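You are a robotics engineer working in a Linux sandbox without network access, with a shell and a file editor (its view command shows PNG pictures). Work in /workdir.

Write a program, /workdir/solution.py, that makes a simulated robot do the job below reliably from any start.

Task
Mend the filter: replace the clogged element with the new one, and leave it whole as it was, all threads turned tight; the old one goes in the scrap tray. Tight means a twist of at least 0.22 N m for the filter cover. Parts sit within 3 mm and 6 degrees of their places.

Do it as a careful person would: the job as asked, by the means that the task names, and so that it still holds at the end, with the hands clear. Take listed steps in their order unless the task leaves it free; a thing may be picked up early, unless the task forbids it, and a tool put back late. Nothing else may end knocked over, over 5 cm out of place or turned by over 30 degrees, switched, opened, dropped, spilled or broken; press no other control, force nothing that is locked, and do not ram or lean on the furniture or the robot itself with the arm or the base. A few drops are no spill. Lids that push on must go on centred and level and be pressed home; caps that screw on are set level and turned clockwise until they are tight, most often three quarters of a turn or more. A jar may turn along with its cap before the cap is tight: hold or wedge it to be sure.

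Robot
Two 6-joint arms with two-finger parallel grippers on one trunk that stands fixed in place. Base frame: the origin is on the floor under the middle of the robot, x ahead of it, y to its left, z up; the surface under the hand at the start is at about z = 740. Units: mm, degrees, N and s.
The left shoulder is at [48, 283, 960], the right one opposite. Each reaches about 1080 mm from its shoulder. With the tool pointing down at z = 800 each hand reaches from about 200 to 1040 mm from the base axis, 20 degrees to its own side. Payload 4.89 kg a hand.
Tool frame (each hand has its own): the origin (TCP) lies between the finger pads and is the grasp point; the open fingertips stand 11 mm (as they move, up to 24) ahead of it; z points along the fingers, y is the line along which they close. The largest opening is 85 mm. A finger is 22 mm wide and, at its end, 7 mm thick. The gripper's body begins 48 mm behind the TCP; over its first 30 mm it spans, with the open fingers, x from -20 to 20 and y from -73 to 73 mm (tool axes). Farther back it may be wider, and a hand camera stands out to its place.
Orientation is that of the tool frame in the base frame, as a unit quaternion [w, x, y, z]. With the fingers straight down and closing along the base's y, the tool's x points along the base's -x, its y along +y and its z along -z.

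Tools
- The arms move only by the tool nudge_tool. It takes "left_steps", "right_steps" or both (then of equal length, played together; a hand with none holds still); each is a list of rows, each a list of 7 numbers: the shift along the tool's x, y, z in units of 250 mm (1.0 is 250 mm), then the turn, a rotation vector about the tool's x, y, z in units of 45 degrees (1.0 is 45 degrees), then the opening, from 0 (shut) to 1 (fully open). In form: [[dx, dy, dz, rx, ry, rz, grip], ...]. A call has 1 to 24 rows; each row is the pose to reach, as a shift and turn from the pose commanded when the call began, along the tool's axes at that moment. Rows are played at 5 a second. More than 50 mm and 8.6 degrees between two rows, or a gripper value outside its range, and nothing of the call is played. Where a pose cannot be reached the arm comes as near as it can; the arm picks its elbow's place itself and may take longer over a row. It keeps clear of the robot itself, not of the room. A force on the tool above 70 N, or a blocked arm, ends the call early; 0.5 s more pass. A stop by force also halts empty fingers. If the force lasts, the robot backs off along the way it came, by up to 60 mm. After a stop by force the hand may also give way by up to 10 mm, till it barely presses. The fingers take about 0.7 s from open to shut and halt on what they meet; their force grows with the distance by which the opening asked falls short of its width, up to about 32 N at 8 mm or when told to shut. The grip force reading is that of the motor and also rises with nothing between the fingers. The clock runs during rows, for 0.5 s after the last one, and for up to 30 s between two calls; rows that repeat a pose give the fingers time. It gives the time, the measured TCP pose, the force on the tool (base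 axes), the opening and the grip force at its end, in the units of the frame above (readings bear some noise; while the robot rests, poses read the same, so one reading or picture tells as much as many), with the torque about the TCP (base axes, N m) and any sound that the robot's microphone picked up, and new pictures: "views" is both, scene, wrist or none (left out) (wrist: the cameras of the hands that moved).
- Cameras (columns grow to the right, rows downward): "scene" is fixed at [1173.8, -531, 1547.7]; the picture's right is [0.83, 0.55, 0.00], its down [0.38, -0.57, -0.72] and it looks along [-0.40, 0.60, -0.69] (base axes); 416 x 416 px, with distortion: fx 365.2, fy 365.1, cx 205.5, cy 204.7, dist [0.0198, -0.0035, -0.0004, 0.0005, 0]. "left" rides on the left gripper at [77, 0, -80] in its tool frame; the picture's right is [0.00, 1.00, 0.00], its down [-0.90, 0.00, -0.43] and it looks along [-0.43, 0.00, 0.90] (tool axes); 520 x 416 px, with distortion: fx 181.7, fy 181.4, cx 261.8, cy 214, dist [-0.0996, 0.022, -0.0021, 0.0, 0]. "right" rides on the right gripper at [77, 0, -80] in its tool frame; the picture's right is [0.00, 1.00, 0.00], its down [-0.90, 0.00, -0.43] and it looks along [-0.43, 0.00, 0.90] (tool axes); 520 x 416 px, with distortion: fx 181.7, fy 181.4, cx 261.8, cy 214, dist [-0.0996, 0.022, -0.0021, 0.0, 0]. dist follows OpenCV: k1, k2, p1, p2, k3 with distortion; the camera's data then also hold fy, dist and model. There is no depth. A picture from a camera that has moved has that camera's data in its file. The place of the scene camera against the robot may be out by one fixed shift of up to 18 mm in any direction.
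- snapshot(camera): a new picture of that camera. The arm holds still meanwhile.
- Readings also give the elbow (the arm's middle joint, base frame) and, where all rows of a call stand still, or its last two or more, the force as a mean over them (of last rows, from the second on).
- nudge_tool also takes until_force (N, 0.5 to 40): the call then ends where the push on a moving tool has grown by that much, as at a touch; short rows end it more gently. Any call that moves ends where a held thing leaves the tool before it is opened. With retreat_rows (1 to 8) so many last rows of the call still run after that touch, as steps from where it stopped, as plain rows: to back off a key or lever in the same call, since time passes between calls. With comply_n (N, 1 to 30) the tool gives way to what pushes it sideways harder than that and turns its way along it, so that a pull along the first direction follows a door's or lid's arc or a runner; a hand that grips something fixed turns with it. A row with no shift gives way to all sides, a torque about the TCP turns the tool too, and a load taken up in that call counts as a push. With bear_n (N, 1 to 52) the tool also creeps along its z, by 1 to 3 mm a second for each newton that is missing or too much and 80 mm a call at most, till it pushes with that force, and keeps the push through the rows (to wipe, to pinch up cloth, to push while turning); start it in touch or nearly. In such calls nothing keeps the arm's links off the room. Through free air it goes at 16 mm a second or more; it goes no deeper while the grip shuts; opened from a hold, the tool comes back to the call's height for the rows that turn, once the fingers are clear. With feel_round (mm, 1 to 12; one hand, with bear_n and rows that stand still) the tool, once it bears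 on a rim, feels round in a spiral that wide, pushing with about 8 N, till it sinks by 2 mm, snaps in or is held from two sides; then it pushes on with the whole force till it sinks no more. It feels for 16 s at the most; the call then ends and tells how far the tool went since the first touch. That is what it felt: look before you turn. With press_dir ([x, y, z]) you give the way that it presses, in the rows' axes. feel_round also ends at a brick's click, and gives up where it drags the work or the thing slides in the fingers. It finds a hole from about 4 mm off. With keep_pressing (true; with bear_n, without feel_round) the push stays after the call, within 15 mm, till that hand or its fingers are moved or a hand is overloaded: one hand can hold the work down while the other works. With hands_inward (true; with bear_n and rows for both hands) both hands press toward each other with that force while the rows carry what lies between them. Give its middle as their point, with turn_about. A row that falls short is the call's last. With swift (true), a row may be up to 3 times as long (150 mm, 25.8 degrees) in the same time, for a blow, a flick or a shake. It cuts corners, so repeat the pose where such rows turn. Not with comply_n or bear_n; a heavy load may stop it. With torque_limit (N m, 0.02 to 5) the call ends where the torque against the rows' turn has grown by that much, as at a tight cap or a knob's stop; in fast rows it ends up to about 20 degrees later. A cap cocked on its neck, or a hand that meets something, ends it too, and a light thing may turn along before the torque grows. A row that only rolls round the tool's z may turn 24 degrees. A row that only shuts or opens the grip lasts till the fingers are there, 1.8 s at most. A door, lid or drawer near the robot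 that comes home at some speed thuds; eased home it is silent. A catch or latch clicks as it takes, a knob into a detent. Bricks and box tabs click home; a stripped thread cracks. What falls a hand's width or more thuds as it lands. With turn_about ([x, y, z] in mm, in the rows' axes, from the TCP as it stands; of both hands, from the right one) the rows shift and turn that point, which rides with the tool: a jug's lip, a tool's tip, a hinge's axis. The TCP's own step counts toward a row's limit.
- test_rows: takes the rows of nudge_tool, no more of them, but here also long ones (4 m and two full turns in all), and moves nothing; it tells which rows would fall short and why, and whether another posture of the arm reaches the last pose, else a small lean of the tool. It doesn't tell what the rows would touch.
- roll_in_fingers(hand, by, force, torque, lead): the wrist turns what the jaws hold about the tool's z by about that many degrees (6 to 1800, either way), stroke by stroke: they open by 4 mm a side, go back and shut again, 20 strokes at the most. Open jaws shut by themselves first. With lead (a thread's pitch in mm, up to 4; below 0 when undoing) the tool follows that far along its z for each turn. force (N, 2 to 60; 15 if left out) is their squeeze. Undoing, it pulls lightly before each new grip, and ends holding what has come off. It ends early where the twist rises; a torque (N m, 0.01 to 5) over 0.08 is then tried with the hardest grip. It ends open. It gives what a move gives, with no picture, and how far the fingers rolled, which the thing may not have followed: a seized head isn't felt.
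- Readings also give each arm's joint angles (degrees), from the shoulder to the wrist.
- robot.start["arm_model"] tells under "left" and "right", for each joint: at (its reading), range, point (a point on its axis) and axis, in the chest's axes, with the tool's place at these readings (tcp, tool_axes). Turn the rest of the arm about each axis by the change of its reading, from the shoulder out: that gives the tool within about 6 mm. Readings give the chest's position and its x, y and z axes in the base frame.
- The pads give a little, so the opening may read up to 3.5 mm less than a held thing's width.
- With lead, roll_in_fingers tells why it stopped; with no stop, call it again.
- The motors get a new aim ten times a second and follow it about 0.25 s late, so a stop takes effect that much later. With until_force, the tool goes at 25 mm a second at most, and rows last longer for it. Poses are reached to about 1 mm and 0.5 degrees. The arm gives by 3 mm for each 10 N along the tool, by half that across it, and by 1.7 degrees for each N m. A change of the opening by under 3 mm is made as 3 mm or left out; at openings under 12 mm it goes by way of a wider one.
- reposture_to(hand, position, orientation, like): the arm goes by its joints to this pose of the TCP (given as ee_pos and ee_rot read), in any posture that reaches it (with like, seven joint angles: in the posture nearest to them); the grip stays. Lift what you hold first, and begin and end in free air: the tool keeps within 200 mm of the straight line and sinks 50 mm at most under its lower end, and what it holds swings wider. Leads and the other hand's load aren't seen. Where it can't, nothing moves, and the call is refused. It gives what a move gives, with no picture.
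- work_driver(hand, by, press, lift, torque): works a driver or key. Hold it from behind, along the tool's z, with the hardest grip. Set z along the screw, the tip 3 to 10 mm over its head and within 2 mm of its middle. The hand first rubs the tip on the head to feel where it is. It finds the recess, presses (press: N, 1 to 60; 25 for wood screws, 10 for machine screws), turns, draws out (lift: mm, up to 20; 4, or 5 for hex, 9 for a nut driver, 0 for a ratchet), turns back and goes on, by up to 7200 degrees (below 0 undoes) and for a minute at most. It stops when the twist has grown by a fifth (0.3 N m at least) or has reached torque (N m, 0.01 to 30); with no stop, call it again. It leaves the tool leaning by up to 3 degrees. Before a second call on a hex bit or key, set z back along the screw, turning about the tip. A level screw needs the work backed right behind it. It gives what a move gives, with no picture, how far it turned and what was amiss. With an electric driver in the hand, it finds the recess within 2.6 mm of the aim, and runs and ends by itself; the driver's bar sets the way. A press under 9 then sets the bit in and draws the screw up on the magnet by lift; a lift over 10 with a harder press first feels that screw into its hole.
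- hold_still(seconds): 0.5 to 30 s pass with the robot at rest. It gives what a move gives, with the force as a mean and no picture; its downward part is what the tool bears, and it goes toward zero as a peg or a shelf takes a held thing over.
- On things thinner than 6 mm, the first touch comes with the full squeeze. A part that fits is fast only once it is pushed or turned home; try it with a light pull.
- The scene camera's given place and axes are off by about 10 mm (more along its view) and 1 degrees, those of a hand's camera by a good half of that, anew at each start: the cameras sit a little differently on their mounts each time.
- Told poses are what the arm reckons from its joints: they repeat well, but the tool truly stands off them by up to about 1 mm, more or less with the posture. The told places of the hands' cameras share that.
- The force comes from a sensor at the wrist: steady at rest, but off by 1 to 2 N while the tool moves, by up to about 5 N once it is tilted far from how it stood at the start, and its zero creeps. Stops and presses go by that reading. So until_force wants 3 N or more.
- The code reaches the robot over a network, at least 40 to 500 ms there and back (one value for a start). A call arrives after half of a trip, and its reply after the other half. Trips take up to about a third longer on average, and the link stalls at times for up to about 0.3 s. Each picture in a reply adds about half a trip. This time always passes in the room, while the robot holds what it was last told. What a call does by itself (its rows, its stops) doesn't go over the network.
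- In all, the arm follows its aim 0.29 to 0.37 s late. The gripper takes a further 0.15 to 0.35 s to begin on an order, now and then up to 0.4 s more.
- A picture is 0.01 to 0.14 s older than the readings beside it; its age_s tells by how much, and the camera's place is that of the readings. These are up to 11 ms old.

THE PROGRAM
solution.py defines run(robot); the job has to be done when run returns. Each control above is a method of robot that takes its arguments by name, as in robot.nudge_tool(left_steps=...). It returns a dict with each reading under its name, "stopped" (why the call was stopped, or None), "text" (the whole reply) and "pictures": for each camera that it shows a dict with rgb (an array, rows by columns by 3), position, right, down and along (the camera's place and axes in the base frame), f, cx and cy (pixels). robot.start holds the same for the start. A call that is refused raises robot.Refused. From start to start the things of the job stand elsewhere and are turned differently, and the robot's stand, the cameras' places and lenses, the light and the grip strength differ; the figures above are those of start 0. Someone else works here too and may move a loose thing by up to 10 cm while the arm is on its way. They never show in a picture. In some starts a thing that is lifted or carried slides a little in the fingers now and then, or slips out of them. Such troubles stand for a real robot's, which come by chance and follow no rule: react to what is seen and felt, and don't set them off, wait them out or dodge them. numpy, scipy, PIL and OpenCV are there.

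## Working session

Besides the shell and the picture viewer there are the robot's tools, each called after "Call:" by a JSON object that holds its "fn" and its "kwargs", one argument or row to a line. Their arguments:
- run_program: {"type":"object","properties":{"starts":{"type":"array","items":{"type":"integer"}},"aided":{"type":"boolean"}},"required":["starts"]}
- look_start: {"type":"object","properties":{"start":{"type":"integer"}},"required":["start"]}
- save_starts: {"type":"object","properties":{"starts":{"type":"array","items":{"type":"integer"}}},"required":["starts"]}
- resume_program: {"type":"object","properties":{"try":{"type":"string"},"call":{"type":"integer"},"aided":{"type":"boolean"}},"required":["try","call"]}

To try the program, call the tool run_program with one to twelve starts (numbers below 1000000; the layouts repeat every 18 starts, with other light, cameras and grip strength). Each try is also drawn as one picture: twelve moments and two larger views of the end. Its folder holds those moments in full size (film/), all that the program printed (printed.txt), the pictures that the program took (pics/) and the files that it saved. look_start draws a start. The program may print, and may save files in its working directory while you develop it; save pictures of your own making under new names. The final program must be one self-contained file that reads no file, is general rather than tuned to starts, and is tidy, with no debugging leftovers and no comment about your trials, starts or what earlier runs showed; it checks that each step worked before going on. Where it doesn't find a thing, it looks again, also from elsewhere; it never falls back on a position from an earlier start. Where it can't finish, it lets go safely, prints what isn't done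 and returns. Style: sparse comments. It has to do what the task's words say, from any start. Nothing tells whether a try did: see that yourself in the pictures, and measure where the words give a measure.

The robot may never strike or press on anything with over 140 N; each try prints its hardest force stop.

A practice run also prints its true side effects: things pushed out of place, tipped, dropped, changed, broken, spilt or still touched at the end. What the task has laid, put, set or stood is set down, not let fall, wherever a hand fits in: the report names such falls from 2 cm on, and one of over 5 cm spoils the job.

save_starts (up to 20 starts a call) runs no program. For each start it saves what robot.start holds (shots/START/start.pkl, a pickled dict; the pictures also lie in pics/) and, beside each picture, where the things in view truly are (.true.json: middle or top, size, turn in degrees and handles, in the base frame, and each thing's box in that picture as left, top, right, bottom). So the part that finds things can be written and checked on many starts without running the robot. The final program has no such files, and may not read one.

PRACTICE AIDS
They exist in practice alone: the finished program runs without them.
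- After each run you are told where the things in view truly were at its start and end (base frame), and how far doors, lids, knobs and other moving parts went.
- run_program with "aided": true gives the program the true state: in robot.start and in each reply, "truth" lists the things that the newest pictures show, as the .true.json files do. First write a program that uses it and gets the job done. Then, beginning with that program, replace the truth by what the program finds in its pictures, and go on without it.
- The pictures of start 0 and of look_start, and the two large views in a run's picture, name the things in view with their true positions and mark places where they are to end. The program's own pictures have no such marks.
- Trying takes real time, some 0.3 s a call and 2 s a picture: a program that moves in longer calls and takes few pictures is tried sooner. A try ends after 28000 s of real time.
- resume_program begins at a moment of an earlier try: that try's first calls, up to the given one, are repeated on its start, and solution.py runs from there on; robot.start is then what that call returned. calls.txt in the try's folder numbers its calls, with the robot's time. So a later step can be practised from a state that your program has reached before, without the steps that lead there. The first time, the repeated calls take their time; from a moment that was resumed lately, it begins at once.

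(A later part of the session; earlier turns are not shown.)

```bash
cd /workdir; cat dev/src/00_head.py dev/src/10_parts.py dev/src/20_arm.py
```

```text
"""Replace the element of the return filter: cover, valve with spring and old element out; new element, valve, spring and cover in."""
import contextlib
import itertools

import cv2
import numpy as np
from scipy.spatial.transform import Rotation

TABLE = 740.0
LOW = TABLE + 165.0    # nothing on the table but the leaflet stands higher
SAG = 25.0             # room kept under a carried part, in case it slides in the fingers
UP = np.array([0.0, 0.0, 1.0])
SIDES = ('left', 'right')
CAMERA = np.array([77.0, 0.0, -80.0])


class Failed(Exception):
    """The job cannot go on."""


class Astray(Failed):
    """Things are out of sight or out of reach."""

    def __init__(self, names, why):
        super().__init__(f'{why} the ' + ' and the '.join(names))
        self.names = names


class Bumped(Exception):
    """A move did not arrive."""


class NoWay(Bumped):
    """A move was not begun."""


class Changed(Exception):
    """Something is not where the step was planned for."""


class Dropped(Exception):
    """The held thing left the fingers."""


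def wrap(deg):
    return (deg + 180.0) % 360.0 - 180.0


def heading(v):
    return np.degrees(np.arctan2(v[..., 1], v[..., 0]))


def direction(yaw, tilt=90.0):
    yaw, tilt = np.broadcast_arrays(np.radians(yaw), np.radians(tilt))
    return np.stack([np.cos(yaw) * np.sin(tilt), np.sin(yaw) * np.sin(tilt), np.cos(tilt)], -1)


def unit(v):
    return v / np.maximum(np.linalg.norm(v, axis=-1, keepdims=True), 1e-9)


def at(xy, z):
    return np.array([xy[0], xy[1], z], float)


def tool_axes(pose):
    """A pose is (x, y, z, yaw, lean): the jaws close level, and a positive lean points the fingers away from the camera."""
    yaw, lean = pose[..., 3], pose[..., 4]
    return np.stack([direction(yaw, 270.0 - lean), direction(yaw + 90.0), direction(yaw, 180.0 - lean)], -1)


def tip_reach(width):
    return np.sqrt(57.05 ** 2 - (width / 2 - 5.0) ** 2) - 32.5


# ---------------------------------------------------------------- the things

def combined(a, b):
    return np.hypot(np.maximum(a, 0), np.maximum(b, 0)) + np.minimum(np.maximum(a, b), 0)


class Can:
    """A cylinder along z."""

    def __init__(self, radius, low, high, look, x=0.0, y=0.0):
        self.radius, self.low, self.high, self.look, self.xy = radius, low, high, look, np.array([x, y], float)
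        self.corners = np.array([at(self.xy + radius * direction(a)[:2], z) for a in range(0, 360, 30)
                                 for z in np.linspace(low, high, 2 + int((high - low) / 20))])

    def gap(self, p):
        radial = np.hypot(p[..., 0] - self.xy[0], p[..., 1] - self.xy[1])
        return combined(radial - self.radius, np.maximum(self.low - p[..., 2], p[..., 2] - self.high))

    def span(self, eye, rays):
        """Where rays enter and leave it."""
        x, y = eye[..., 0] - self.xy[0], eye[..., 1] - self.xy[1]
        a, b = rays[..., 0] ** 2 + rays[..., 1] ** 2 + 1e-12, rays[..., 0] * x + rays[..., 1] * y
        root = np.sqrt(np.maximum(b * b - a * (x * x + y * y - self.radius ** 2), 0))
        low, high = ((z - eye[..., 2]) / (rays[..., 2] + 1e-12) for z in (self.low, self.high))
        return np.maximum((-b - root) / a, np.minimum(low, high)), np.minimum((root - b) / a, np.maximum(low, high))

    def edges(self, eye):
        """Points on its outline as seen from the eye, and the way that the outline runs there."""
        turn = np.linspace(0, 360, int(np.clip(4 * self.radius, 20, 96)), endpoint=False)
        rel = eye[:2] - self.xy
        grazing = heading(rel) + np.array([-1, 1]) * np.degrees(np.arccos(min(self.radius / (np.hypot(*rel) + 1e-6), 1)))
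        rises = np.arange(self.low + 2.5, self.high - 2, 2.5)
        points = [self.radius * direction(turn) + at(self.xy, z) for z in (self.low, self.high)]
        points += [self.radius * direction(a) + at(self.xy, 0) + np.outer(rises, UP) for a in grazing]
        return np.vstack(points), np.vstack([direction(turn + 90)] * 2 + [np.tile(UP, (2 * len(rises), 1))])


class Prism:
    """A convex, anticlockwise profile in y and z, drawn out along x."""

    def __init__(self, profile, low, high, look):
        self.profile, self.low, self.high, self.look = np.array(profile, float), low, high, look
        self.sides = np.roll(self.profile, -1, 0) - self.profile
        self.corners = np.array([(x, y, z) for x in (low, high) for y, z in self.profile])
        self.normals = np.array([(0, z, -y) for y, z in unit(self.sides)] + [(-1, 0, 0), (1, 0, 0)])
        self.offsets = (self.corners @ self.normals.T).max(0)

    def gap(self, p):
        rel = p[..., None, 1:] - self.profile
        along = np.clip((rel * self.sides).sum(-1) / (self.sides ** 2).sum(-1), 0, 1)
        flat = np.linalg.norm(rel - along[..., None] * self.sides, axis=-1).min(-1)
        inside = (p @ self.normals[:-2].T < self.offsets[:-2]).all(-1)
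        return combined(np.where(inside, -flat, flat), np.maximum(self.low - p[..., 0], p[..., 0] - self.high))

    def span(self, eye, rays):
        near, far = -np.inf, np.inf
        for normal, offset in zip(self.normals, self.offsets):
            slope = rays @ normal + 1e-12
            depth = (offset - eye @ normal) / slope
            near, far = np.where(slope < 0, np.maximum(near, depth), near), np.where(slope > 0, np.minimum(far, depth), far)
        return near, far

    def edges(self, eye):
        ends = self.corners.reshape(2, -1, 3)
        points, runs = [], []
        for a, b in zip(np.vstack([*ends, ends[0]]), np.vstack([*np.roll(ends, 1, 1), ends[1]])):
            length = np.linalg.norm(b - a)
            steps = np.arange(6.0, length - 5, max(4.0, length / 50))
            points.append(a + np.outer(steps, unit(b - a)))
            runs.append(np.tile(unit(b - a), (len(steps), 1)))
        return np.vstack(points), np.vstack(runs)


def block(x, y, z, look):
    return Prism([(y[0], z[0]), (y[1], z[0]), (y[1], z[1]), (y[0], z[1])], *x, look)


def walls(x, y, top, look):
    return [block(*span, (0, top), look) for span in (((-x, x), (-y, 2 - y)), ((-x, x), (y - 2, y)), ((-x, 2 - x), (-y, y)), ((x - 2, x), (-y, y)))]


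class Thing:
    """Solids in a frame of their own. The first so many have sharp outlines."""

    def __init__(self, solids, sharp=None):
        self.solids, self.sharp = solids, solids[:sharp]
        self.corners = np.vstack([solid.corners for solid in solids])
        self.low, self.high = self.corners.min(0), self.corners.max(0)
        self.size = np.linalg.norm(self.corners, axis=1).max()

    def gap(self, points):
        gap = np.linalg.norm(np.maximum(np.maximum(self.low - points, points - self.high), 0), axis=-1)
        near = gap < 130
        gap[near] = np.min([solid.gap(points[near]) for solid in self.solids], 0)
        return gap

    def cast(self, eye, rays):
        """How far each ray goes, and the look of what it meets."""
        depth, look = np.full(rays.shape[:-1], np.inf), np.zeros(rays.shape[:-1], int)
        for solid in self.solids:
            near, far = solid.span(eye, rays)
            first = (near < far) & (far > 0) & (near < depth)
            depth[first], look[first] = near[first], LOOK[solid.look]
        return depth, look


class Part(Thing):
    """A round part of the filter, with its middle at the origin."""

    def __init__(self, solids, width, grip, depth, seat, floor, mouth, catches, rests):
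        super().__init__(solids)
        self.width, self.loose = width, min(85.0, width + 18.0)    # the jaws' opening on it, and when they let it go
        self.grip, self.depth = grip, depth    # the point of its axis that is held, and how far the fingertips pass it
        self.seat = seat      # heights over the table in the whole filter: of its middle,
        self.floor = floor    # of what the fingers must keep over,
        self.mouth = mouth    # and of what its foot must clear on the way in and out
        self.catches = catches    # how far over its place it stops on an edge if it comes in off centre
        self.rests = rests        # tilts at which it lies still
        self.half, self.radius = round(self.high[2]), self.high[0]

    def height(self, tilt):
        """Of its middle over what it rests on."""
        cos, sin = np.cos(np.radians(tilt)), np.abs(np.sin(np.radians(tilt)))
        return np.max([can.radius * sin - z * cos for can in self.solids for z in (can.low, can.high)], axis=0)


def element(pleats):
    solids = [Can(19.5, -40, -37, 'steel'), Can(18.8, -37, 37, pleats), Can(19.5, 37, 40, 'steel'), Can(8.5, -40.1, 40.1, pleats)]
    return Part(solids, 39, 29, 11, 66, 84, 81.5, (55.5, 12), (0, 90))


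PARTS = {
    'cover': Part([Can(29.5, -37, 35, 'flank'), Can(27.7, 35, 37, 'black'), Can(26, -37.1, -36, 'hole')],
                  58, 14, 14, 114, 75, 138, (4.5,), (0, 90, 180)),
    'valve': Part([Can(7.5, -13, -5, 'blue'), Can(15.5, -5, 5, 'blue'), Can(7, 5, 13, 'brass')],
                  31, 0, 9, 111, 107.5, 106, (6.5,), (0, 42, 90, 142, 180)),
    'spring': Part([Can(10.5, -11, 11, 'wire'), Can(7, -11.1, 11.1, 'any')], 21, 1, 7, 127, 118, 124, (7.5,), (0, 90)),
    'old element': element('sludge'),
    'new element': element('paper'),
}
THREAD, PITCH = 6.0, 2.0    # the cover's seat is where its thread begins
TRAY, TRAY_FLOOR = np.array([75.0, 55.0, 32.0]), 4.0
THINGS = dict(
    PARTS,
    laden=Thing(PARTS['valve'].solids + [Can(10.5, 5, 27, 'wire')]),    # the valve with the spring on it
    filter=Thing([block((-85, 85), (-60, 60), (0, 6.5), 'red')]
                 + [Can(8.9, 6.5, 8, 'steel', x, y) for x in (-72, 72) for y in (-47, 47)]
                 + [Can(7, 8, 12.3, 'steel', x, y) for x in (-72, 72) for y in (-47, 47)]
                 + [block((-50, 50), (-33, 33), (6.5, 13), 'steel'), Can(30, 13, 71, 'steel'), Can(25, 71, 81.5, 'steel'),
                    Can(21, 81, 81.6, 'any'), block((-12, 12), (25, 40), (37, 61), 'steel'),
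                    block((-12, 12), (40, 48), (37, 61), 'brass'), block((-10, 10), (48, 61), (39, 59), 'red')], sharp=9),
    tray=Thing(walls(74.8, 54.8, 32, 'metal') + walls(75, 55, 31.8, 'any') + [block((-73, 73), (-53, 53), (0, TRAY_FLOOR), 'metal')],
               sharp=4),
    carton=Thing([block((-98, 98), (-72, 72), (0, 112), 'any')]),
    leaflet=Thing([Prism([(0, 0), (193, 0), (134, 265)], -210, 210, 'print')]),
)


class Pose:
    """Where a thing is: its origin, its z axis and the heading of its x axis. May hold many at once."""

    def __init__(self, centre, axis=UP, yaw=0.0):
        self.centre, self.yaw, axis = np.array(centre, float), np.array(yaw, float), unit(np.array(axis, float))
        side = unit(np.cross(axis, direction(self.yaw)) + 1e-7 * direction(self.yaw + 90))
        self.frame = np.stack([np.cross(side, axis), side, np.broadcast_to(axis, side.shape)], -1)

    @property
    def axis(self):
        return self.frame[..., 2]

    @property
    def tilt(self):
        return np.degrees(np.arccos(np.clip(self.axis[..., 2], -1, 1)))

    def local(self, points):
        rel = points - self.centre
        return (rel[..., None, :] @ self.frame)[..., 0, :] if self.frame.ndim > 2 else rel @ self.frame

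    def world(self, points):
        return points @ self.frame.T + self.centre

    def moved(self, shift, turn=(0.0, 0.0, 0.0)):
        pose = Pose(self.centre + shift, UP, self.yaw + turn[2])
        pose.frame = cv2.Rodrigues(np.radians(turn))[0] @ self.frame
        return pose


def riding(valve):
    """The spring's pose on the valve."""
    return valve.moved((PARTS['spring'].seat - PARTS['valve'].seat) * valve.axis)


class Room(dict):
    """What is known to stand on the table: poses by name."""

    def seat(self, name, over=0.0):
        return Pose(self['filter'].centre + (PARTS[name].seat + over) * UP)

    def on_filter(self, name):
        rel = self[name].centre - self['filter'].centre
        return np.hypot(*rel[:2]) < 25 and rel[2] > 55

    def in_place(self, name):
        """Whether a part is where it has to end."""
        if name == 'old element':
            inside = self['tray'].local(self[name].centre)
            return (np.abs(inside[:2]) < TRAY[:2] - 15).all() and inside[2] < TRAY_FLOOR + PARTS[name].half + 4
        miss = self[name].centre - self.seat(name, -THREAD * (name == 'cover')).centre
        return np.hypot(*miss[:2]) < 4 and abs(miss[2]) < 2.5 and self[name].tilt < 6

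    def riders(self, name):
        rides = name == 'valve' and {name, 'spring'} <= set(self) and np.linalg.norm(self['spring'].centre - riding(self[name]).centre) < 5
        return ('spring',) if rides and self[name].tilt < 20 else ()

    def put(self, name, pose):
        self.update({rider: riding(pose) for rider in self.riders(name)}, **{name: pose})

    def having(self, name, pose):
        room = Room(self)
        room.put(name, pose)
        return room

    def forget(self, name):
        for each in (*self.riders(name), name):
            self.pop(each, None)

    def without(self, *names):
        return Room({name: pose for name, pose in self.items() if name not in names})

    def ground(self, points):
        """Height of what lies under each point."""
        tops = np.column_stack([points[:, :2], np.full(len(points), TABLE + 400)])
        drops = [THINGS[name].cast(pose.local(tops), np.tile(-pose.frame[2], (len(tops), 1)))[0] for name, pose in self.items()
                 if name != 'leaflet']
        return TABLE + 400 - np.min(drops + [np.full(len(tops), 400.0)], 0)

    def gap(self, points, skip=()):
        """Distance from points to the nearest thing, the table itself aside."""
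        gaps = [THINGS[name].gap(pose.local(points)) - 4 * (name == 'leaflet') for name, pose in self.items() if name not in skip]
        return np.min(gaps + [np.full(points.shape[:-1], 999.0)], 0)

    def beyond_leaflet(self, points):
        return self['leaflet'].local(points)[..., 1] if 'leaflet' in self else np.zeros(points.shape[:-1])


# ---------------------------------------------------------------- reach and clearance

class Arm:
    """Closed-form kinematics of one arm, elbow up."""

    def __init__(self, start, side):
        model = start['arm_model'][side]
        point = np.array(model['point']) + start['chest position']
        across = np.array(model['axis'][1])
        self.base, self.range = point[0], np.array(model['range'])[[0, 1, 3, 4, 5, 6]]
        self.sign = 1.0 if side == 'right' else -1.0
        span = lambda i, j: np.linalg.norm(np.cross(point[j] - point[i], across))
        offset = lambda i: abs((point[i] - point[0]) @ across)
        self.upper, self.fore = span(1, 3), span(3, 4)
        self.shifts = offset(1), offset(4), offset(5)
        tcp = np.array(model['tcp']) + start['chest position']
        self.wrist = (tcp - point[5]) @ np.array(model['axis'][5]) * -self.sign
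        self.tool = abs((tcp - point[5]) @ np.array(model['axis'][6]))

    def solve(self, poses):
        """Joint angles, whether they are within reach, and the arm's corner points."""
        axes = tool_axes(poses)
        x, z = axes[..., 0], axes[..., 2]
        last = poses[:, :3] - self.tool * z
        rel = last - self.base
        swing = heading(rel) - self.sign * np.degrees(np.arcsin(np.clip(self.shifts[2] / np.hypot(rel[:, 0], rel[:, 1]), 0, 1)))
        out, inward = direction(swing), direction(swing + 90.0 * self.sign)
        link = unit(np.cross(z, inward)) * self.sign
        middle = last - self.wrist * link
        r, h = ((middle - self.base) * out).sum(1), middle[:, 2] - self.base[2]
        cosine = (r * r + h * h - self.upper ** 2 - self.fore ** 2) / (2 * self.upper * self.fore)
        bend = np.arccos(np.clip(cosine, -1, 1))
        lift = np.degrees(np.arctan2(r, h) - np.arctan2(self.fore * np.sin(bend), self.upper + self.fore * np.cos(bend)))
        pitch = np.degrees(np.arctan2((link * out).sum(1), link[:, 2]))
        tilt = np.degrees(np.arccos(np.clip((z * inward).sum(1), -1, 1)))
        roll = np.degrees(np.arctan2((np.cross(x, link) * z).sum(1), -(x * link).sum(1))) * self.sign
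        joints = np.stack([swing * self.sign, lift, np.degrees(bend), lift + np.degrees(bend) - pitch + 90.0, tilt, roll], 1)
        ok = ((joints > self.range[:, 0] + 4) & (joints < self.range[:, 1] - 4)).all(1)
        ok &= (joints[:, 2] > 14) & (np.abs(tilt - 90) < 65) & (r > 200)
        elbow = self.base + self.upper * direction(swing, lift)
        corners = [(self.base + elbow) / 2 + self.shifts[0] * inward, elbow + self.shifts[0] * inward, elbow + self.shifts[1] * inward,
                   middle - (self.shifts[2] - self.shifts[1]) * inward, middle, last, poses[:, :3] - 110.0 * z]
        return joints, ok, corners

    @staticmethod
    def balls(corners):
        points, radii = [], []
        for a, b, count, radius in zip(corners, corners[1:], (6, 4, 16, 5, 4, 5), (92, 60, 43, 44, 44, 42)):
            points.append(a[:, None] + np.linspace(0, 1, count)[:, None] * (b - a)[:, None])
            radii += [radius] * count
        return np.concatenate(points, 1), np.array(radii, float)


def hand_balls(width, load):
    tip, balls = tip_reach(width), []
    for side in (-1, 1):
        balls += [(x, side * (width / 2 + 3.5), tip - 3.5 - back, 3.5) for x in (-7.5, 0, 7.5) for back in (0, 10, 20, 30)]
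        balls += [(x, side * (width / 2 + y), tip - back, 0) for x in (-11, 11) for y in (0, 7) for back in (0, 12)]
        balls += [(x, side * (width / 2 + 10.5), tip - 13 - back, 5) for x in (-4, 4) for back in (0, 10, 20)]
        balls += [(0, side * (width / 2 + 13), tip - 46, 13), (0, side * max(45, width / 2 + 13), -64, 19), (0, side * 22, -72, 22)]
    balls += [(0, 0, -72, 22), (82, 0, -91, 27), (50, 0, -110, 18), (-42, 0, -96, 16), (-36, 22, -96, 16), (-36, -22, -96, 16)]
    balls += [(*corner, 0) for name, pose in load for corner in pose.world(PARTS[name].corners)]
    balls = np.array(balls, float)
    return balls[:, :3], balls[:, 3]


def clearance(arm, room, poses, width, load=(), skip=()):
    """For each pose: the room left round the arm and camera, and round the fingers and their load. Negative if out of reach."""
    poses = np.atleast_2d(poses)
    _, ok, corners = arm.solve(poses)
    arm_room, hand_room = np.full(len(poses), -99.0), np.full(len(poses), -99.0)
    if not ok.any():
        return arm_room, hand_room
    links, link_radii = arm.balls([c[ok] for c in corners])
    gaps = np.minimum(room.gap(links), links[..., 2] - TABLE)
    # Until the carton has been seen, it may stand anywhere behind the leaflet's foot.
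    behind = (room.beyond_leaflet(links) > -20) & ('carton' not in room)
    gaps = (np.where(behind, np.minimum(gaps, links[..., 2] - TABLE - 112), gaps) - link_radii).min(1)
    points, radii = hand_balls(width, load)
    world = np.einsum('nij,kj->nki', tool_axes(poses[ok]), points) + poses[ok, None, :3]
    near = room.gap(world, skip) - radii
    bulky = np.flatnonzero(radii > 15)
    arm_room[ok] = np.minimum(gaps, np.minimum(near[:, bulky], world[:, bulky, 2] - TABLE - radii[bulky]).min(1) + 3)
    hand_room[ok] = near.min(1)
    return arm_room, hand_room


def densify(corners, step, turn=8.0):
    poses = [corners[0]]
    for a, b in zip(corners, corners[1:]):
        count = int(np.ceil(max(np.linalg.norm((b - a)[:3]) / step, np.linalg.norm((b - a)[3:]) / turn, 1e-6)))
        poses += list(a + (b - a) * np.linspace(0, 1, count + 1)[1:, None])
    return np.array(poses)


def raised(pose, by):
    return pose + np.array([0, 0, by, 0, 0])


def route(arm, room, start, goal, width, load=()):
    """Corners of a short way with room to spare, or None."""
    def length(way):
        steps = np.diff(way, axis=0)
        return np.linalg.norm(steps[:, :3], axis=1).sum() + 0.5 * np.abs(steps[:, 3:]).sum() + 20 * len(way)

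    def rooms(poses):
        sagging = clearance(arm, room, poses, width, slid)[1] if load else np.full(len(poses), 99.0)
        return np.array([*clearance(arm, room, poses, width, load), sagging])

    slid = [(name, pose.moved(-SAG * tool_axes(start)[2])) for name, pose in load[:1]]
    low = max(start[2], goal[2])
    ways = [[start, goal]]
    for height in [low] + list(np.arange(low + 15, 1130, 20)):
        over_start, over_goal = raised(start, height - start[2]), raised(goal, height - goal[2])
        ways += [[start, over_start, goal], [start, over_goal, goal], [start, over_start, over_goal, goal]]
    rng = np.random.default_rng(0)
    for _ in range(500):
        vias = [start + (goal - start) * share + rng.normal(size=5) * [70, 70, 50, 10, 0] * rng.uniform(0.3, 1.6)
                for share in np.sort(rng.uniform(-0.1, 1.1, rng.integers(1, 3)))]
        for via in vias:
            via[2] = max(via[2], min(start[2], goal[2])) + rng.uniform(0, 60)
            via[4] *= rng.integers(0, 2)
        ways.append([start, *vias, goal])
    ends = rooms(np.array([start, goal]))
    ends[ends < -90] = 0
    ways = sorted((np.array(way) for way in ways), key=length)
    for margins in [(22, 14, 3)] * bool(load) + [(22, 14, -99), (10, 6, -99)]:
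        for way in ways:
            poses = densify(way, 12.0, 6.0)
            joints, ok, _ = arm.solve(poses)
            if not ok[1:].all() or np.abs(np.diff(joints, axis=0)).max() > 40:
                continue
            # Near a tight end the margin only has to grow from what it is there.
            rel = poses[:, None, :3] - [start[:3], goal[:3]]
            away = np.maximum(np.hypot(rel[..., 0], rel[..., 1]), np.abs(rel[..., 2]) - 45)
            need = np.minimum(np.array(margins)[:, None], (ends[:, None, :] - 0.5 + 0.15 * away).min(2))
            if (rooms(poses) >= need)[:, 1:].all():
                return way
    return None
```

```bash
cd /workdir; cat dev/src/30_hand.py dev/src/40_plan.py
```

```text
# ---------------------------------------------------------------- moving a hand

class Hand:
    def __init__(self, job, side):
        self.job, self.side = job, side
        self.arm = Arm(job.robot.start, side)
        self.opening = 85.0
        self.load = []              # names of what it holds, with their poses in the hand
        self.mount = np.zeros(6)    # its camera's shift and turn from where it is told to be
        self.middles = []           # where held parts were seen along the line of the jaws
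        self.bad_picks = []         # poses that it did not get down to
        self.home = np.array([470.0, -470.0 * self.arm.sign, 1120.0, 0.0, 0.0])

    def read(self, key):
        return np.array(self.job.reply[self.side + '_' + key], float)

    @property
    def axes(self):
        return Rotation.from_quat(np.roll(self.read('ee_rot'), -1)).as_matrix()

    @property
    def pose(self):
        axes, joints = self.axes, self.read('joint angles')
        yaw, about = heading(axes[:, 1]) - 90.0, self.arm.sign * (joints[0] - joints[6])
        lean = np.degrees(np.arctan2(axes[:, 2] @ direction(yaw), -axes[2, 2]))
        return np.array([*self.read('ee_pos'), about + wrap(yaw - about), lean])

    @property
    def tool(self):
        return Pose(self.read('ee_pos'), self.axes[:, 2], heading(self.axes[:, 0]))

    @property
    def width(self):
        return float(self.read('width'))

    def facing(self, point):
        """The yaw that puts the wrist's roll in the middle of its range."""
        rel = np.asarray(point)[..., :2] - self.arm.base[:2]
        return heading(rel) - self.arm.sign * np.degrees(np.arcsin(np.minimum(self.arm.shifts[2] / np.linalg.norm(rel, axis=-1), 1)))

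    def play(self, rows, **options):
        """Rows of (shift in mm, turn in degrees). Tells whether a touch or a twist ended them."""
        steps = [[float(v) for v in (*np.divide(row[:3], 250), *np.divide(row[3:], 45), self.opening / 85)] for row in rows]
        try:
            self.job.reply = self.job.robot.nudge_tool(**{self.side + '_steps': steps}, **options)
        except self.job.robot.Refused as error:
            raise Failed(f'a move was refused ({error})')
        stop = self.job.reply['stopped'] or ''
        if self.load and ('left the tool' in stop or self.opening == 0 and self.width < PARTS[self.load[0][0]].width - 6):
            raise Dropped()
        if stop and 'asked' not in stop and 'left the tool' not in stop:
            raise Bumped(stop)
        return bool(stop)

    def follow(self, corners, step=40.0, **options):
        poses, last = [], self.pose
        for corner in corners:
            poses += [last] * bool(poses) + list(densify([last, corner], step)[1:])
            last = corner
        while poses:
            batch, poses = np.array(poses[:21]), poses[21:]
            axes = self.axes
            turns = Rotation.from_matrix(axes.T @ tool_axes(batch)).as_rotvec(degrees=True)
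            rows = np.hstack([(batch[:, :3] - self.read('ee_pos')) @ axes, turns])
            lead_in = np.linspace(0, 1, 2 + int(np.linalg.norm(turns[0]) / 8.5))[1:-1, None] * rows[0]
            if self.play(np.vstack([lead_in, rows])[:24], **options):
                return True
        return False

    def settle(self, pose):
        for _ in range(3):
            miss = np.abs(self.pose - pose)
            if np.hypot(*miss[:2]) < 0.4 and miss[2] < 0.7 and miss[3:].max() < 0.4:
                return
            self.follow([pose])

    def go(self, goal):
        """To a pose, round whatever is in the way. Down among the things it goes slowly and stops at a touch."""
        width = self.width if self.load else self.opening
        way = route(self.arm, self.job.room, self.pose, goal, width, self.load)
        if way is None and not self.load:
            legs = [route(self.arm, self.job.room, *ends, width) for ends in ((self.pose, self.home), (self.home, goal))]
            way = None if any(leg is None for leg in legs) else np.vstack([legs[0], legs[1][1:]])
        if way is None:
            raise NoWay(f'no free way for the {self.side} hand')
        (points, radii), stretches = hand_balls(width, self.load), []
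        for a, b in zip(way, way[1:]):
            poses = densify([a, b], 8.0)[1:]
            rising = b[2] - a[2] > 3 * np.linalg.norm(np.delete(b - a, 2))
            low = ((poses[:, 2:3] + tool_axes(poses)[:, 2] @ points.T - radii).min(1) < LOW) & ~rising
            stretches += [(low[i], poses[i]) for i in np.flatnonzero(np.append(np.diff(low), True))]
        for low, group in itertools.groupby(stretches, lambda stretch: stretch[0]):
            corners = [corner for _, corner in group]
            if low:
                self.creep(corners)
            else:
                self.follow(corners, 22.0 if self.load else 40.0)
        if 3 < np.abs(self.pose - goal).max() < 20:
            self.creep([goal])
        if np.abs(self.pose - goal).max() > 5:
            raise Bumped(f'the {self.side} hand fell short')

    def creep(self, corners):
        if self.follow(corners, 8.0, until_force=10):
            raise Bumped(f'the {self.side} hand met something')

    def rise(self, by):
        self.follow([raised(np.append(self.pose[:4], round(self.pose[4])), by)], 15.0)

    def well_over(self, pose):
        """The pose, raised by as much room for a slide as the arm has to spare."""
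        poses = np.array([raised(pose, by) for by in np.arange(SAG + 3)])
        free = clearance(self.arm, self.job.room, poses, self.width)[0] > 6
        return poses[max(0, np.argmin(np.append(free, False)) - 3)]

    def draw_back(self, least):
        with contextlib.suppress(Bumped):
            self.rise(np.clip(TABLE + 160 - self.pose[2], least, 60.0))

    def grip(self, opening):
        self.opening = opening
        if opening > 0:
            self.load = []
        self.play([np.zeros(6)])
        for _ in range(3):
            if (self.width > opening - 4) if opening else self.read('grasp_force') > 12:
                break
            self.play([np.zeros(6)] * 2)

    def roll(self, angle, advance=0.0, step=8.0, **options):
        count = int(np.ceil(abs(angle) / step))
        return self.play(np.linspace(0, 1, count + 1)[1:, None] * [0, 0, advance, 0, 0, angle], **options)

    def feel(self):
        """Force and torque, averaged at rest."""
        self.job.reply = self.job.robot.hold_still(seconds=0.5)
        return self.read('mean force'), self.read('ft_torque')

    def sink(self, depth):
        """Creep down step by step. Tells whether nothing was felt in the way."""
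        rest, end = self.feel()[0][2], self.pose[2] - depth
        for _ in range(int(2 * depth)):
            self.play([[*(-0.7 * self.axes[2]), 0, 0, 0]] * 3)
            if self.read('mean force')[2] - rest > 1.3:
                return False
            if self.pose[2] < end:
                break
        return True

    def in_hand(self, pose):
        return Pose(self.tool.local(pose.centre), pose.axis @ self.axes)

    def in_room(self, pose):
        return Pose(self.tool.world(pose.centre), self.axes @ pose.axis)

    def hold(self, name, pose, riders):
        self.load = [(name, pose)] + [(rider, riding(pose)) for rider in riders]


# ---------------------------------------------------------------- choosing grips

LEANS = np.array([0, 10, -10, 20, -20, 30, -30, 35, -40, -50, -55, -60], float)
ROLLS = np.arange(-165.0, 166.0, 15.0)


class Goals:
    """Where a part may be set down: rows of (x, y, cost), on a ground, at a tilt, and perhaps with its axis heading one way."""

    def __init__(self, spots, ground=TABLE, tilt=0.0, headings=None, floor=None, lift=45.0):
        self.spots, self.ground, self.tilt, self.headings = np.reshape(spots, (-1, 3)), ground, tilt, headings
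        self.floor, self.lift = ground + 2 if floor is None else floor, lift


class Move:
    """How a hand takes a part and where it sets it down. It hovers and lifts by so much over the pick."""

    def __init__(self, cost, hand, held, opening, pick, hover, lift, goals, spot, place):
        self.cost, self.hand, self.held, self.opening = cost, hand, held, opening
        self.pick, self.hover, self.lift = pick, hover, lift
        self.goals, self.spot, self.place = goals, spot, place


def holding(held, centres, yaws, lean):
    """Poses of the hand that put the middle of a held part at these centres."""
    poses = np.column_stack([centres, yaws, np.full(len(yaws), lean)])
    poses[:, :3] -= tool_axes(poses) @ held.centre
    return poses


def pitch(held):
    """How far a held part's axis is swung from pointing back along the fingers."""
    return np.degrees(np.arctan2(held.axis[0], -held.axis[2]))


def grasp(part, tilt, lean, ends):
    """The part as it lies in the hand. Its tilt counts toward the hand's yaw; ends are (room under its middle, tilt, lean)."""
    angle = np.radians(-tilt - lean)
    axis, along = np.array([np.sin(angle), 0.0, -np.cos(angle)]), part.grip * np.cos(angle)
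    depth = min([part.depth] + [(under + along * np.cos(np.radians(t)) - 11 * abs(np.sin(np.radians(l)))) / np.cos(np.radians(l))
                                for under, t, l in ends])
    return Pose((tip_reach(part.width) - depth) * UP - along * axis, axis) if depth > -1.5 else None


def comfort(hand, room, poses, height, width, load=(), skip=()):
    """Cost of the upright stretch over each pose: infinite where something is in the way."""
    rooms = np.full((2, len(poses)), 1e3)
    for share in (0.0, 1.0, 0.5):
        alive = (rooms[0] > 6) & (rooms[1] > 0.7)
        if alive.any():
            rooms[:, alive] = np.minimum(rooms[:, alive], clearance(hand.arm, room, raised(poses[alive], share * height), width, load, skip))
    cost = 4 * np.maximum(0, 30 - rooms[0]) + 4 * np.maximum(0, 14 - rooms[1]) + 0.15 * np.abs(poses[:, 3] - hand.facing(poses))
    return np.where((rooms[0] > 6) & (rooms[1] > 0.7), cost, np.inf)


def placings(hand, room, name, held, goals, lean, skip, flip=False):
    """Spots among the goals, poses of the hand that set the held part there, and their costs."""
    part, spots = PARTS[name], goals.spots
    if goals.headings is None:
        spots = np.repeat(spots, len(ROLLS[1::2]), 0)
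        yaws = hand.facing(spots) + np.tile(ROLLS[1::2], len(goals.spots))
    else:
        yaws = hand.facing(spots) + wrap(goals.headings + 180 * flip - hand.facing(spots))
    places = holding(held, np.column_stack([spots[:, :2], np.full(len(spots), goals.ground + part.height(goals.tilt))]), yaws, lean)
    return spots, places, spots[:, 2] + comfort(hand, room, raised(places, 1.5), max(goals.lift, 45.0), part.loose, [(name, held)], skip)


def plan_move(room, name, pose, goals, hands, leans, seated, riders, whim):
    """The easiest way for one hand to take a part and set it on one of the goals, or None. Whim blurs the costs, to try other ways."""
    part, best = PARTS[name], None
    plumb = min(pose.tilt, 180 - pose.tilt) < 4
    skip = (name, *riders)
    stack = skip + ('filter', *(n for n in PARTS if n in room and room.on_filter(n)))
    under = pose.centre[2] - TABLE - part.floor if seated else part.height(pose.tilt) - 2
    top = pose.centre[2] + part.height(180 - pose.tilt) + 14 * len(riders)
    lift = max(TABLE + part.mouth + 5 - pose.centre[2] + part.height(pose.tilt) if seated else 0.0, 10.0)
    end_under = goals.ground + part.height(goals.tilt) - goals.floor
    for lean, hand, sign in itertools.product(leans, hands, (1,) if pose.tilt < 4 else (1, -1)):
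        tilt = sign * (180.0 * round(pose.tilt / 180) if plumb else pose.tilt)
        for end_tilt in {goals.tilt, -goals.tilt}:
            end_lean = lean + tilt - end_tilt
            cost = 1.5 * (abs(lean) + abs(end_lean)) + 2 * (max(0, lean - 25) + max(0, end_lean - 25)) + 15 * hands.index(hand)
            if not LEANS.min() - 3 <= end_lean <= LEANS.max() + 3 or best and cost > best.cost:
                continue
            held = grasp(part, tilt, lean, [(under, tilt, lean), (end_under, end_tilt, end_lean)])
            if held is None:
                continue
            ahead = hand.facing(pose.centre)
            yaws = ahead + ROLLS if plumb else np.array([ahead + wrap(heading(sign * pose.axis) - ahead)])
            picks = holding(held, np.tile(pose.centre, (len(yaws), 1)), yaws, lean)
            lowest = picks[0, 2] - tip_reach(part.width) * np.cos(np.radians(lean)) - 11 * abs(np.sin(np.radians(lean)))
            hover = max(top + 14 - lowest, lift)
            openings = (min(85.0, part.width + 26.0), part.width + 12.0)
            pick_costs = np.array([comfort(hand, room, picks, hover, opening, skip=stack if seated else skip) for opening in openings])
            pick_costs += [[0.0], [25.0]] + whim * (np.random.rand() + np.random.rand(*pick_costs.shape))
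            failures = sum((np.abs(picks - pick) < [10, 10, 10, 8, 4]).all(1) for pick in hand.bad_picks)
            pick_costs += np.where(failures > 1, np.inf, 200.0 * failures)
            if not np.isfinite(pick_costs).any():
                continue
            spots, places, place_cost = placings(hand, room, name, held, goals, end_lean, stack if goals.ground > TABLE + 20 else skip,
                                                 end_tilt < 0)
            place_cost += whim * np.random.rand(len(places))
            total = cost + pick_costs[..., None] + place_cost + 0.2 * np.abs(picks[:, None, 3] - places[:, 3])
            k, i, j = np.unravel_index(np.argmin(total), total.shape)
            if np.isfinite(total[k, i, j]) and (best is None or total[k, i, j] < best.cost):
                best = Move(total[k, i, j], hand, held, openings[k], picks[i], hover, lift, goals, spots[j], places[j])
    return best


def plan_stroke(room, name, hands):
    """How the shut fingers can roll a part toward free room: the hand and its poses before and after, or None."""
    part, pose, found = PARTS[name], room[name], []
    ways = heading(pose.axis) + (np.array([90.0, 270.0]) if 20 < pose.tilt < 160 else np.arange(0.0, 360.0, 45.0))
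    ahead = pose.centre + 18.0 * direction(ways)
    reach = np.min([np.linalg.norm(ahead - hand.arm.base, axis=1) for hand in hands], 0)
    way = ways[np.argmax(np.minimum(room.gap(ahead, (name,)), 90) - np.maximum(reach - 880, 0)
                         - 0.05 * np.linalg.norm(ahead - room['filter'].centre, axis=1))]
    skin = pose.world(part.corners)
    top = at(skin[skin[:, 2] > skin[:, 2].max() - 0.3].mean(0), pose.centre[2] + part.height(180 - pose.tilt))
    for hand, lean, first in itertools.product(hands, [*LEANS, 42.0, 46.0, 50.0], (-0.25, 0.1)):
        yaws = hand.facing(top) + wrap(way + np.arange(0.0, 360.0, 15.0) - hand.facing(top))
        edge = Pose([10.0 * np.sign(lean), 0.0, tip_reach(0.0)])
        starts, ends = (holding(edge, np.tile(top + by * part.radius * direction(way), (len(yaws), 1)), yaws, lean) for by in (first, 1.2))
        costs = 1.5 * abs(lean) + 200 * first + sum(comfort(hand, room, poses, 25.0, 0.0, skip=(name,)) for poses in (starts, ends))
        found += [(cost, hand, start, end) for cost, start, end in zip(costs, starts, ends) if np.isfinite(cost)]
    return min(found, key=lambda item: item[0])[1:] if found else None


def vantages(hand, room, point, distance, count, skip=(), lowest=TABLE):
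    """The cost of so many free poses, turned well apart, that have a point in sight about this far ahead, and the poses."""
    back, lean, roll = np.array(list(itertools.product((0, 25, 60, 110, 180), (0, 15, -15, 30, -30, -45), ROLLS[1::2])), float).T
    poses = np.column_stack([np.tile(point, (len(roll), 1)), hand.facing(point) + roll, lean])
    axes = tool_axes(poses)
    poses[:, :3] -= axes[..., 2] * (distance + back[:, None])
    sight = point + np.linspace(0.1, 1, 30)[:, None] * (poses[:, :3] + axes @ CAMERA - point)[:, None]
    costs = back + 2 * np.abs(lean) + 0.1 * np.abs(roll) + 300 * (room.gap(sight, skip).min(1) < 0)
    costs += 5 * np.maximum(0, 30 - hand.arm.solve(poses)[0][:, 2])
    costs[(np.min(clearance(hand.arm, room, poses, hand.opening), 0) < 15) | (poses[:, 2] < lowest)] = np.inf
    total, chosen = 0.0, []
    for _ in range(count):
        best = np.argmin(costs)
        total += min(costs[best], 1e4)
        if np.isfinite(costs[best]):
            chosen.append(poses[best])
        costs += 300 * np.maximum(0, 1 - np.abs(wrap(roll - roll[best])) / 110)
        costs[best] = np.inf
    return total, chosen
```

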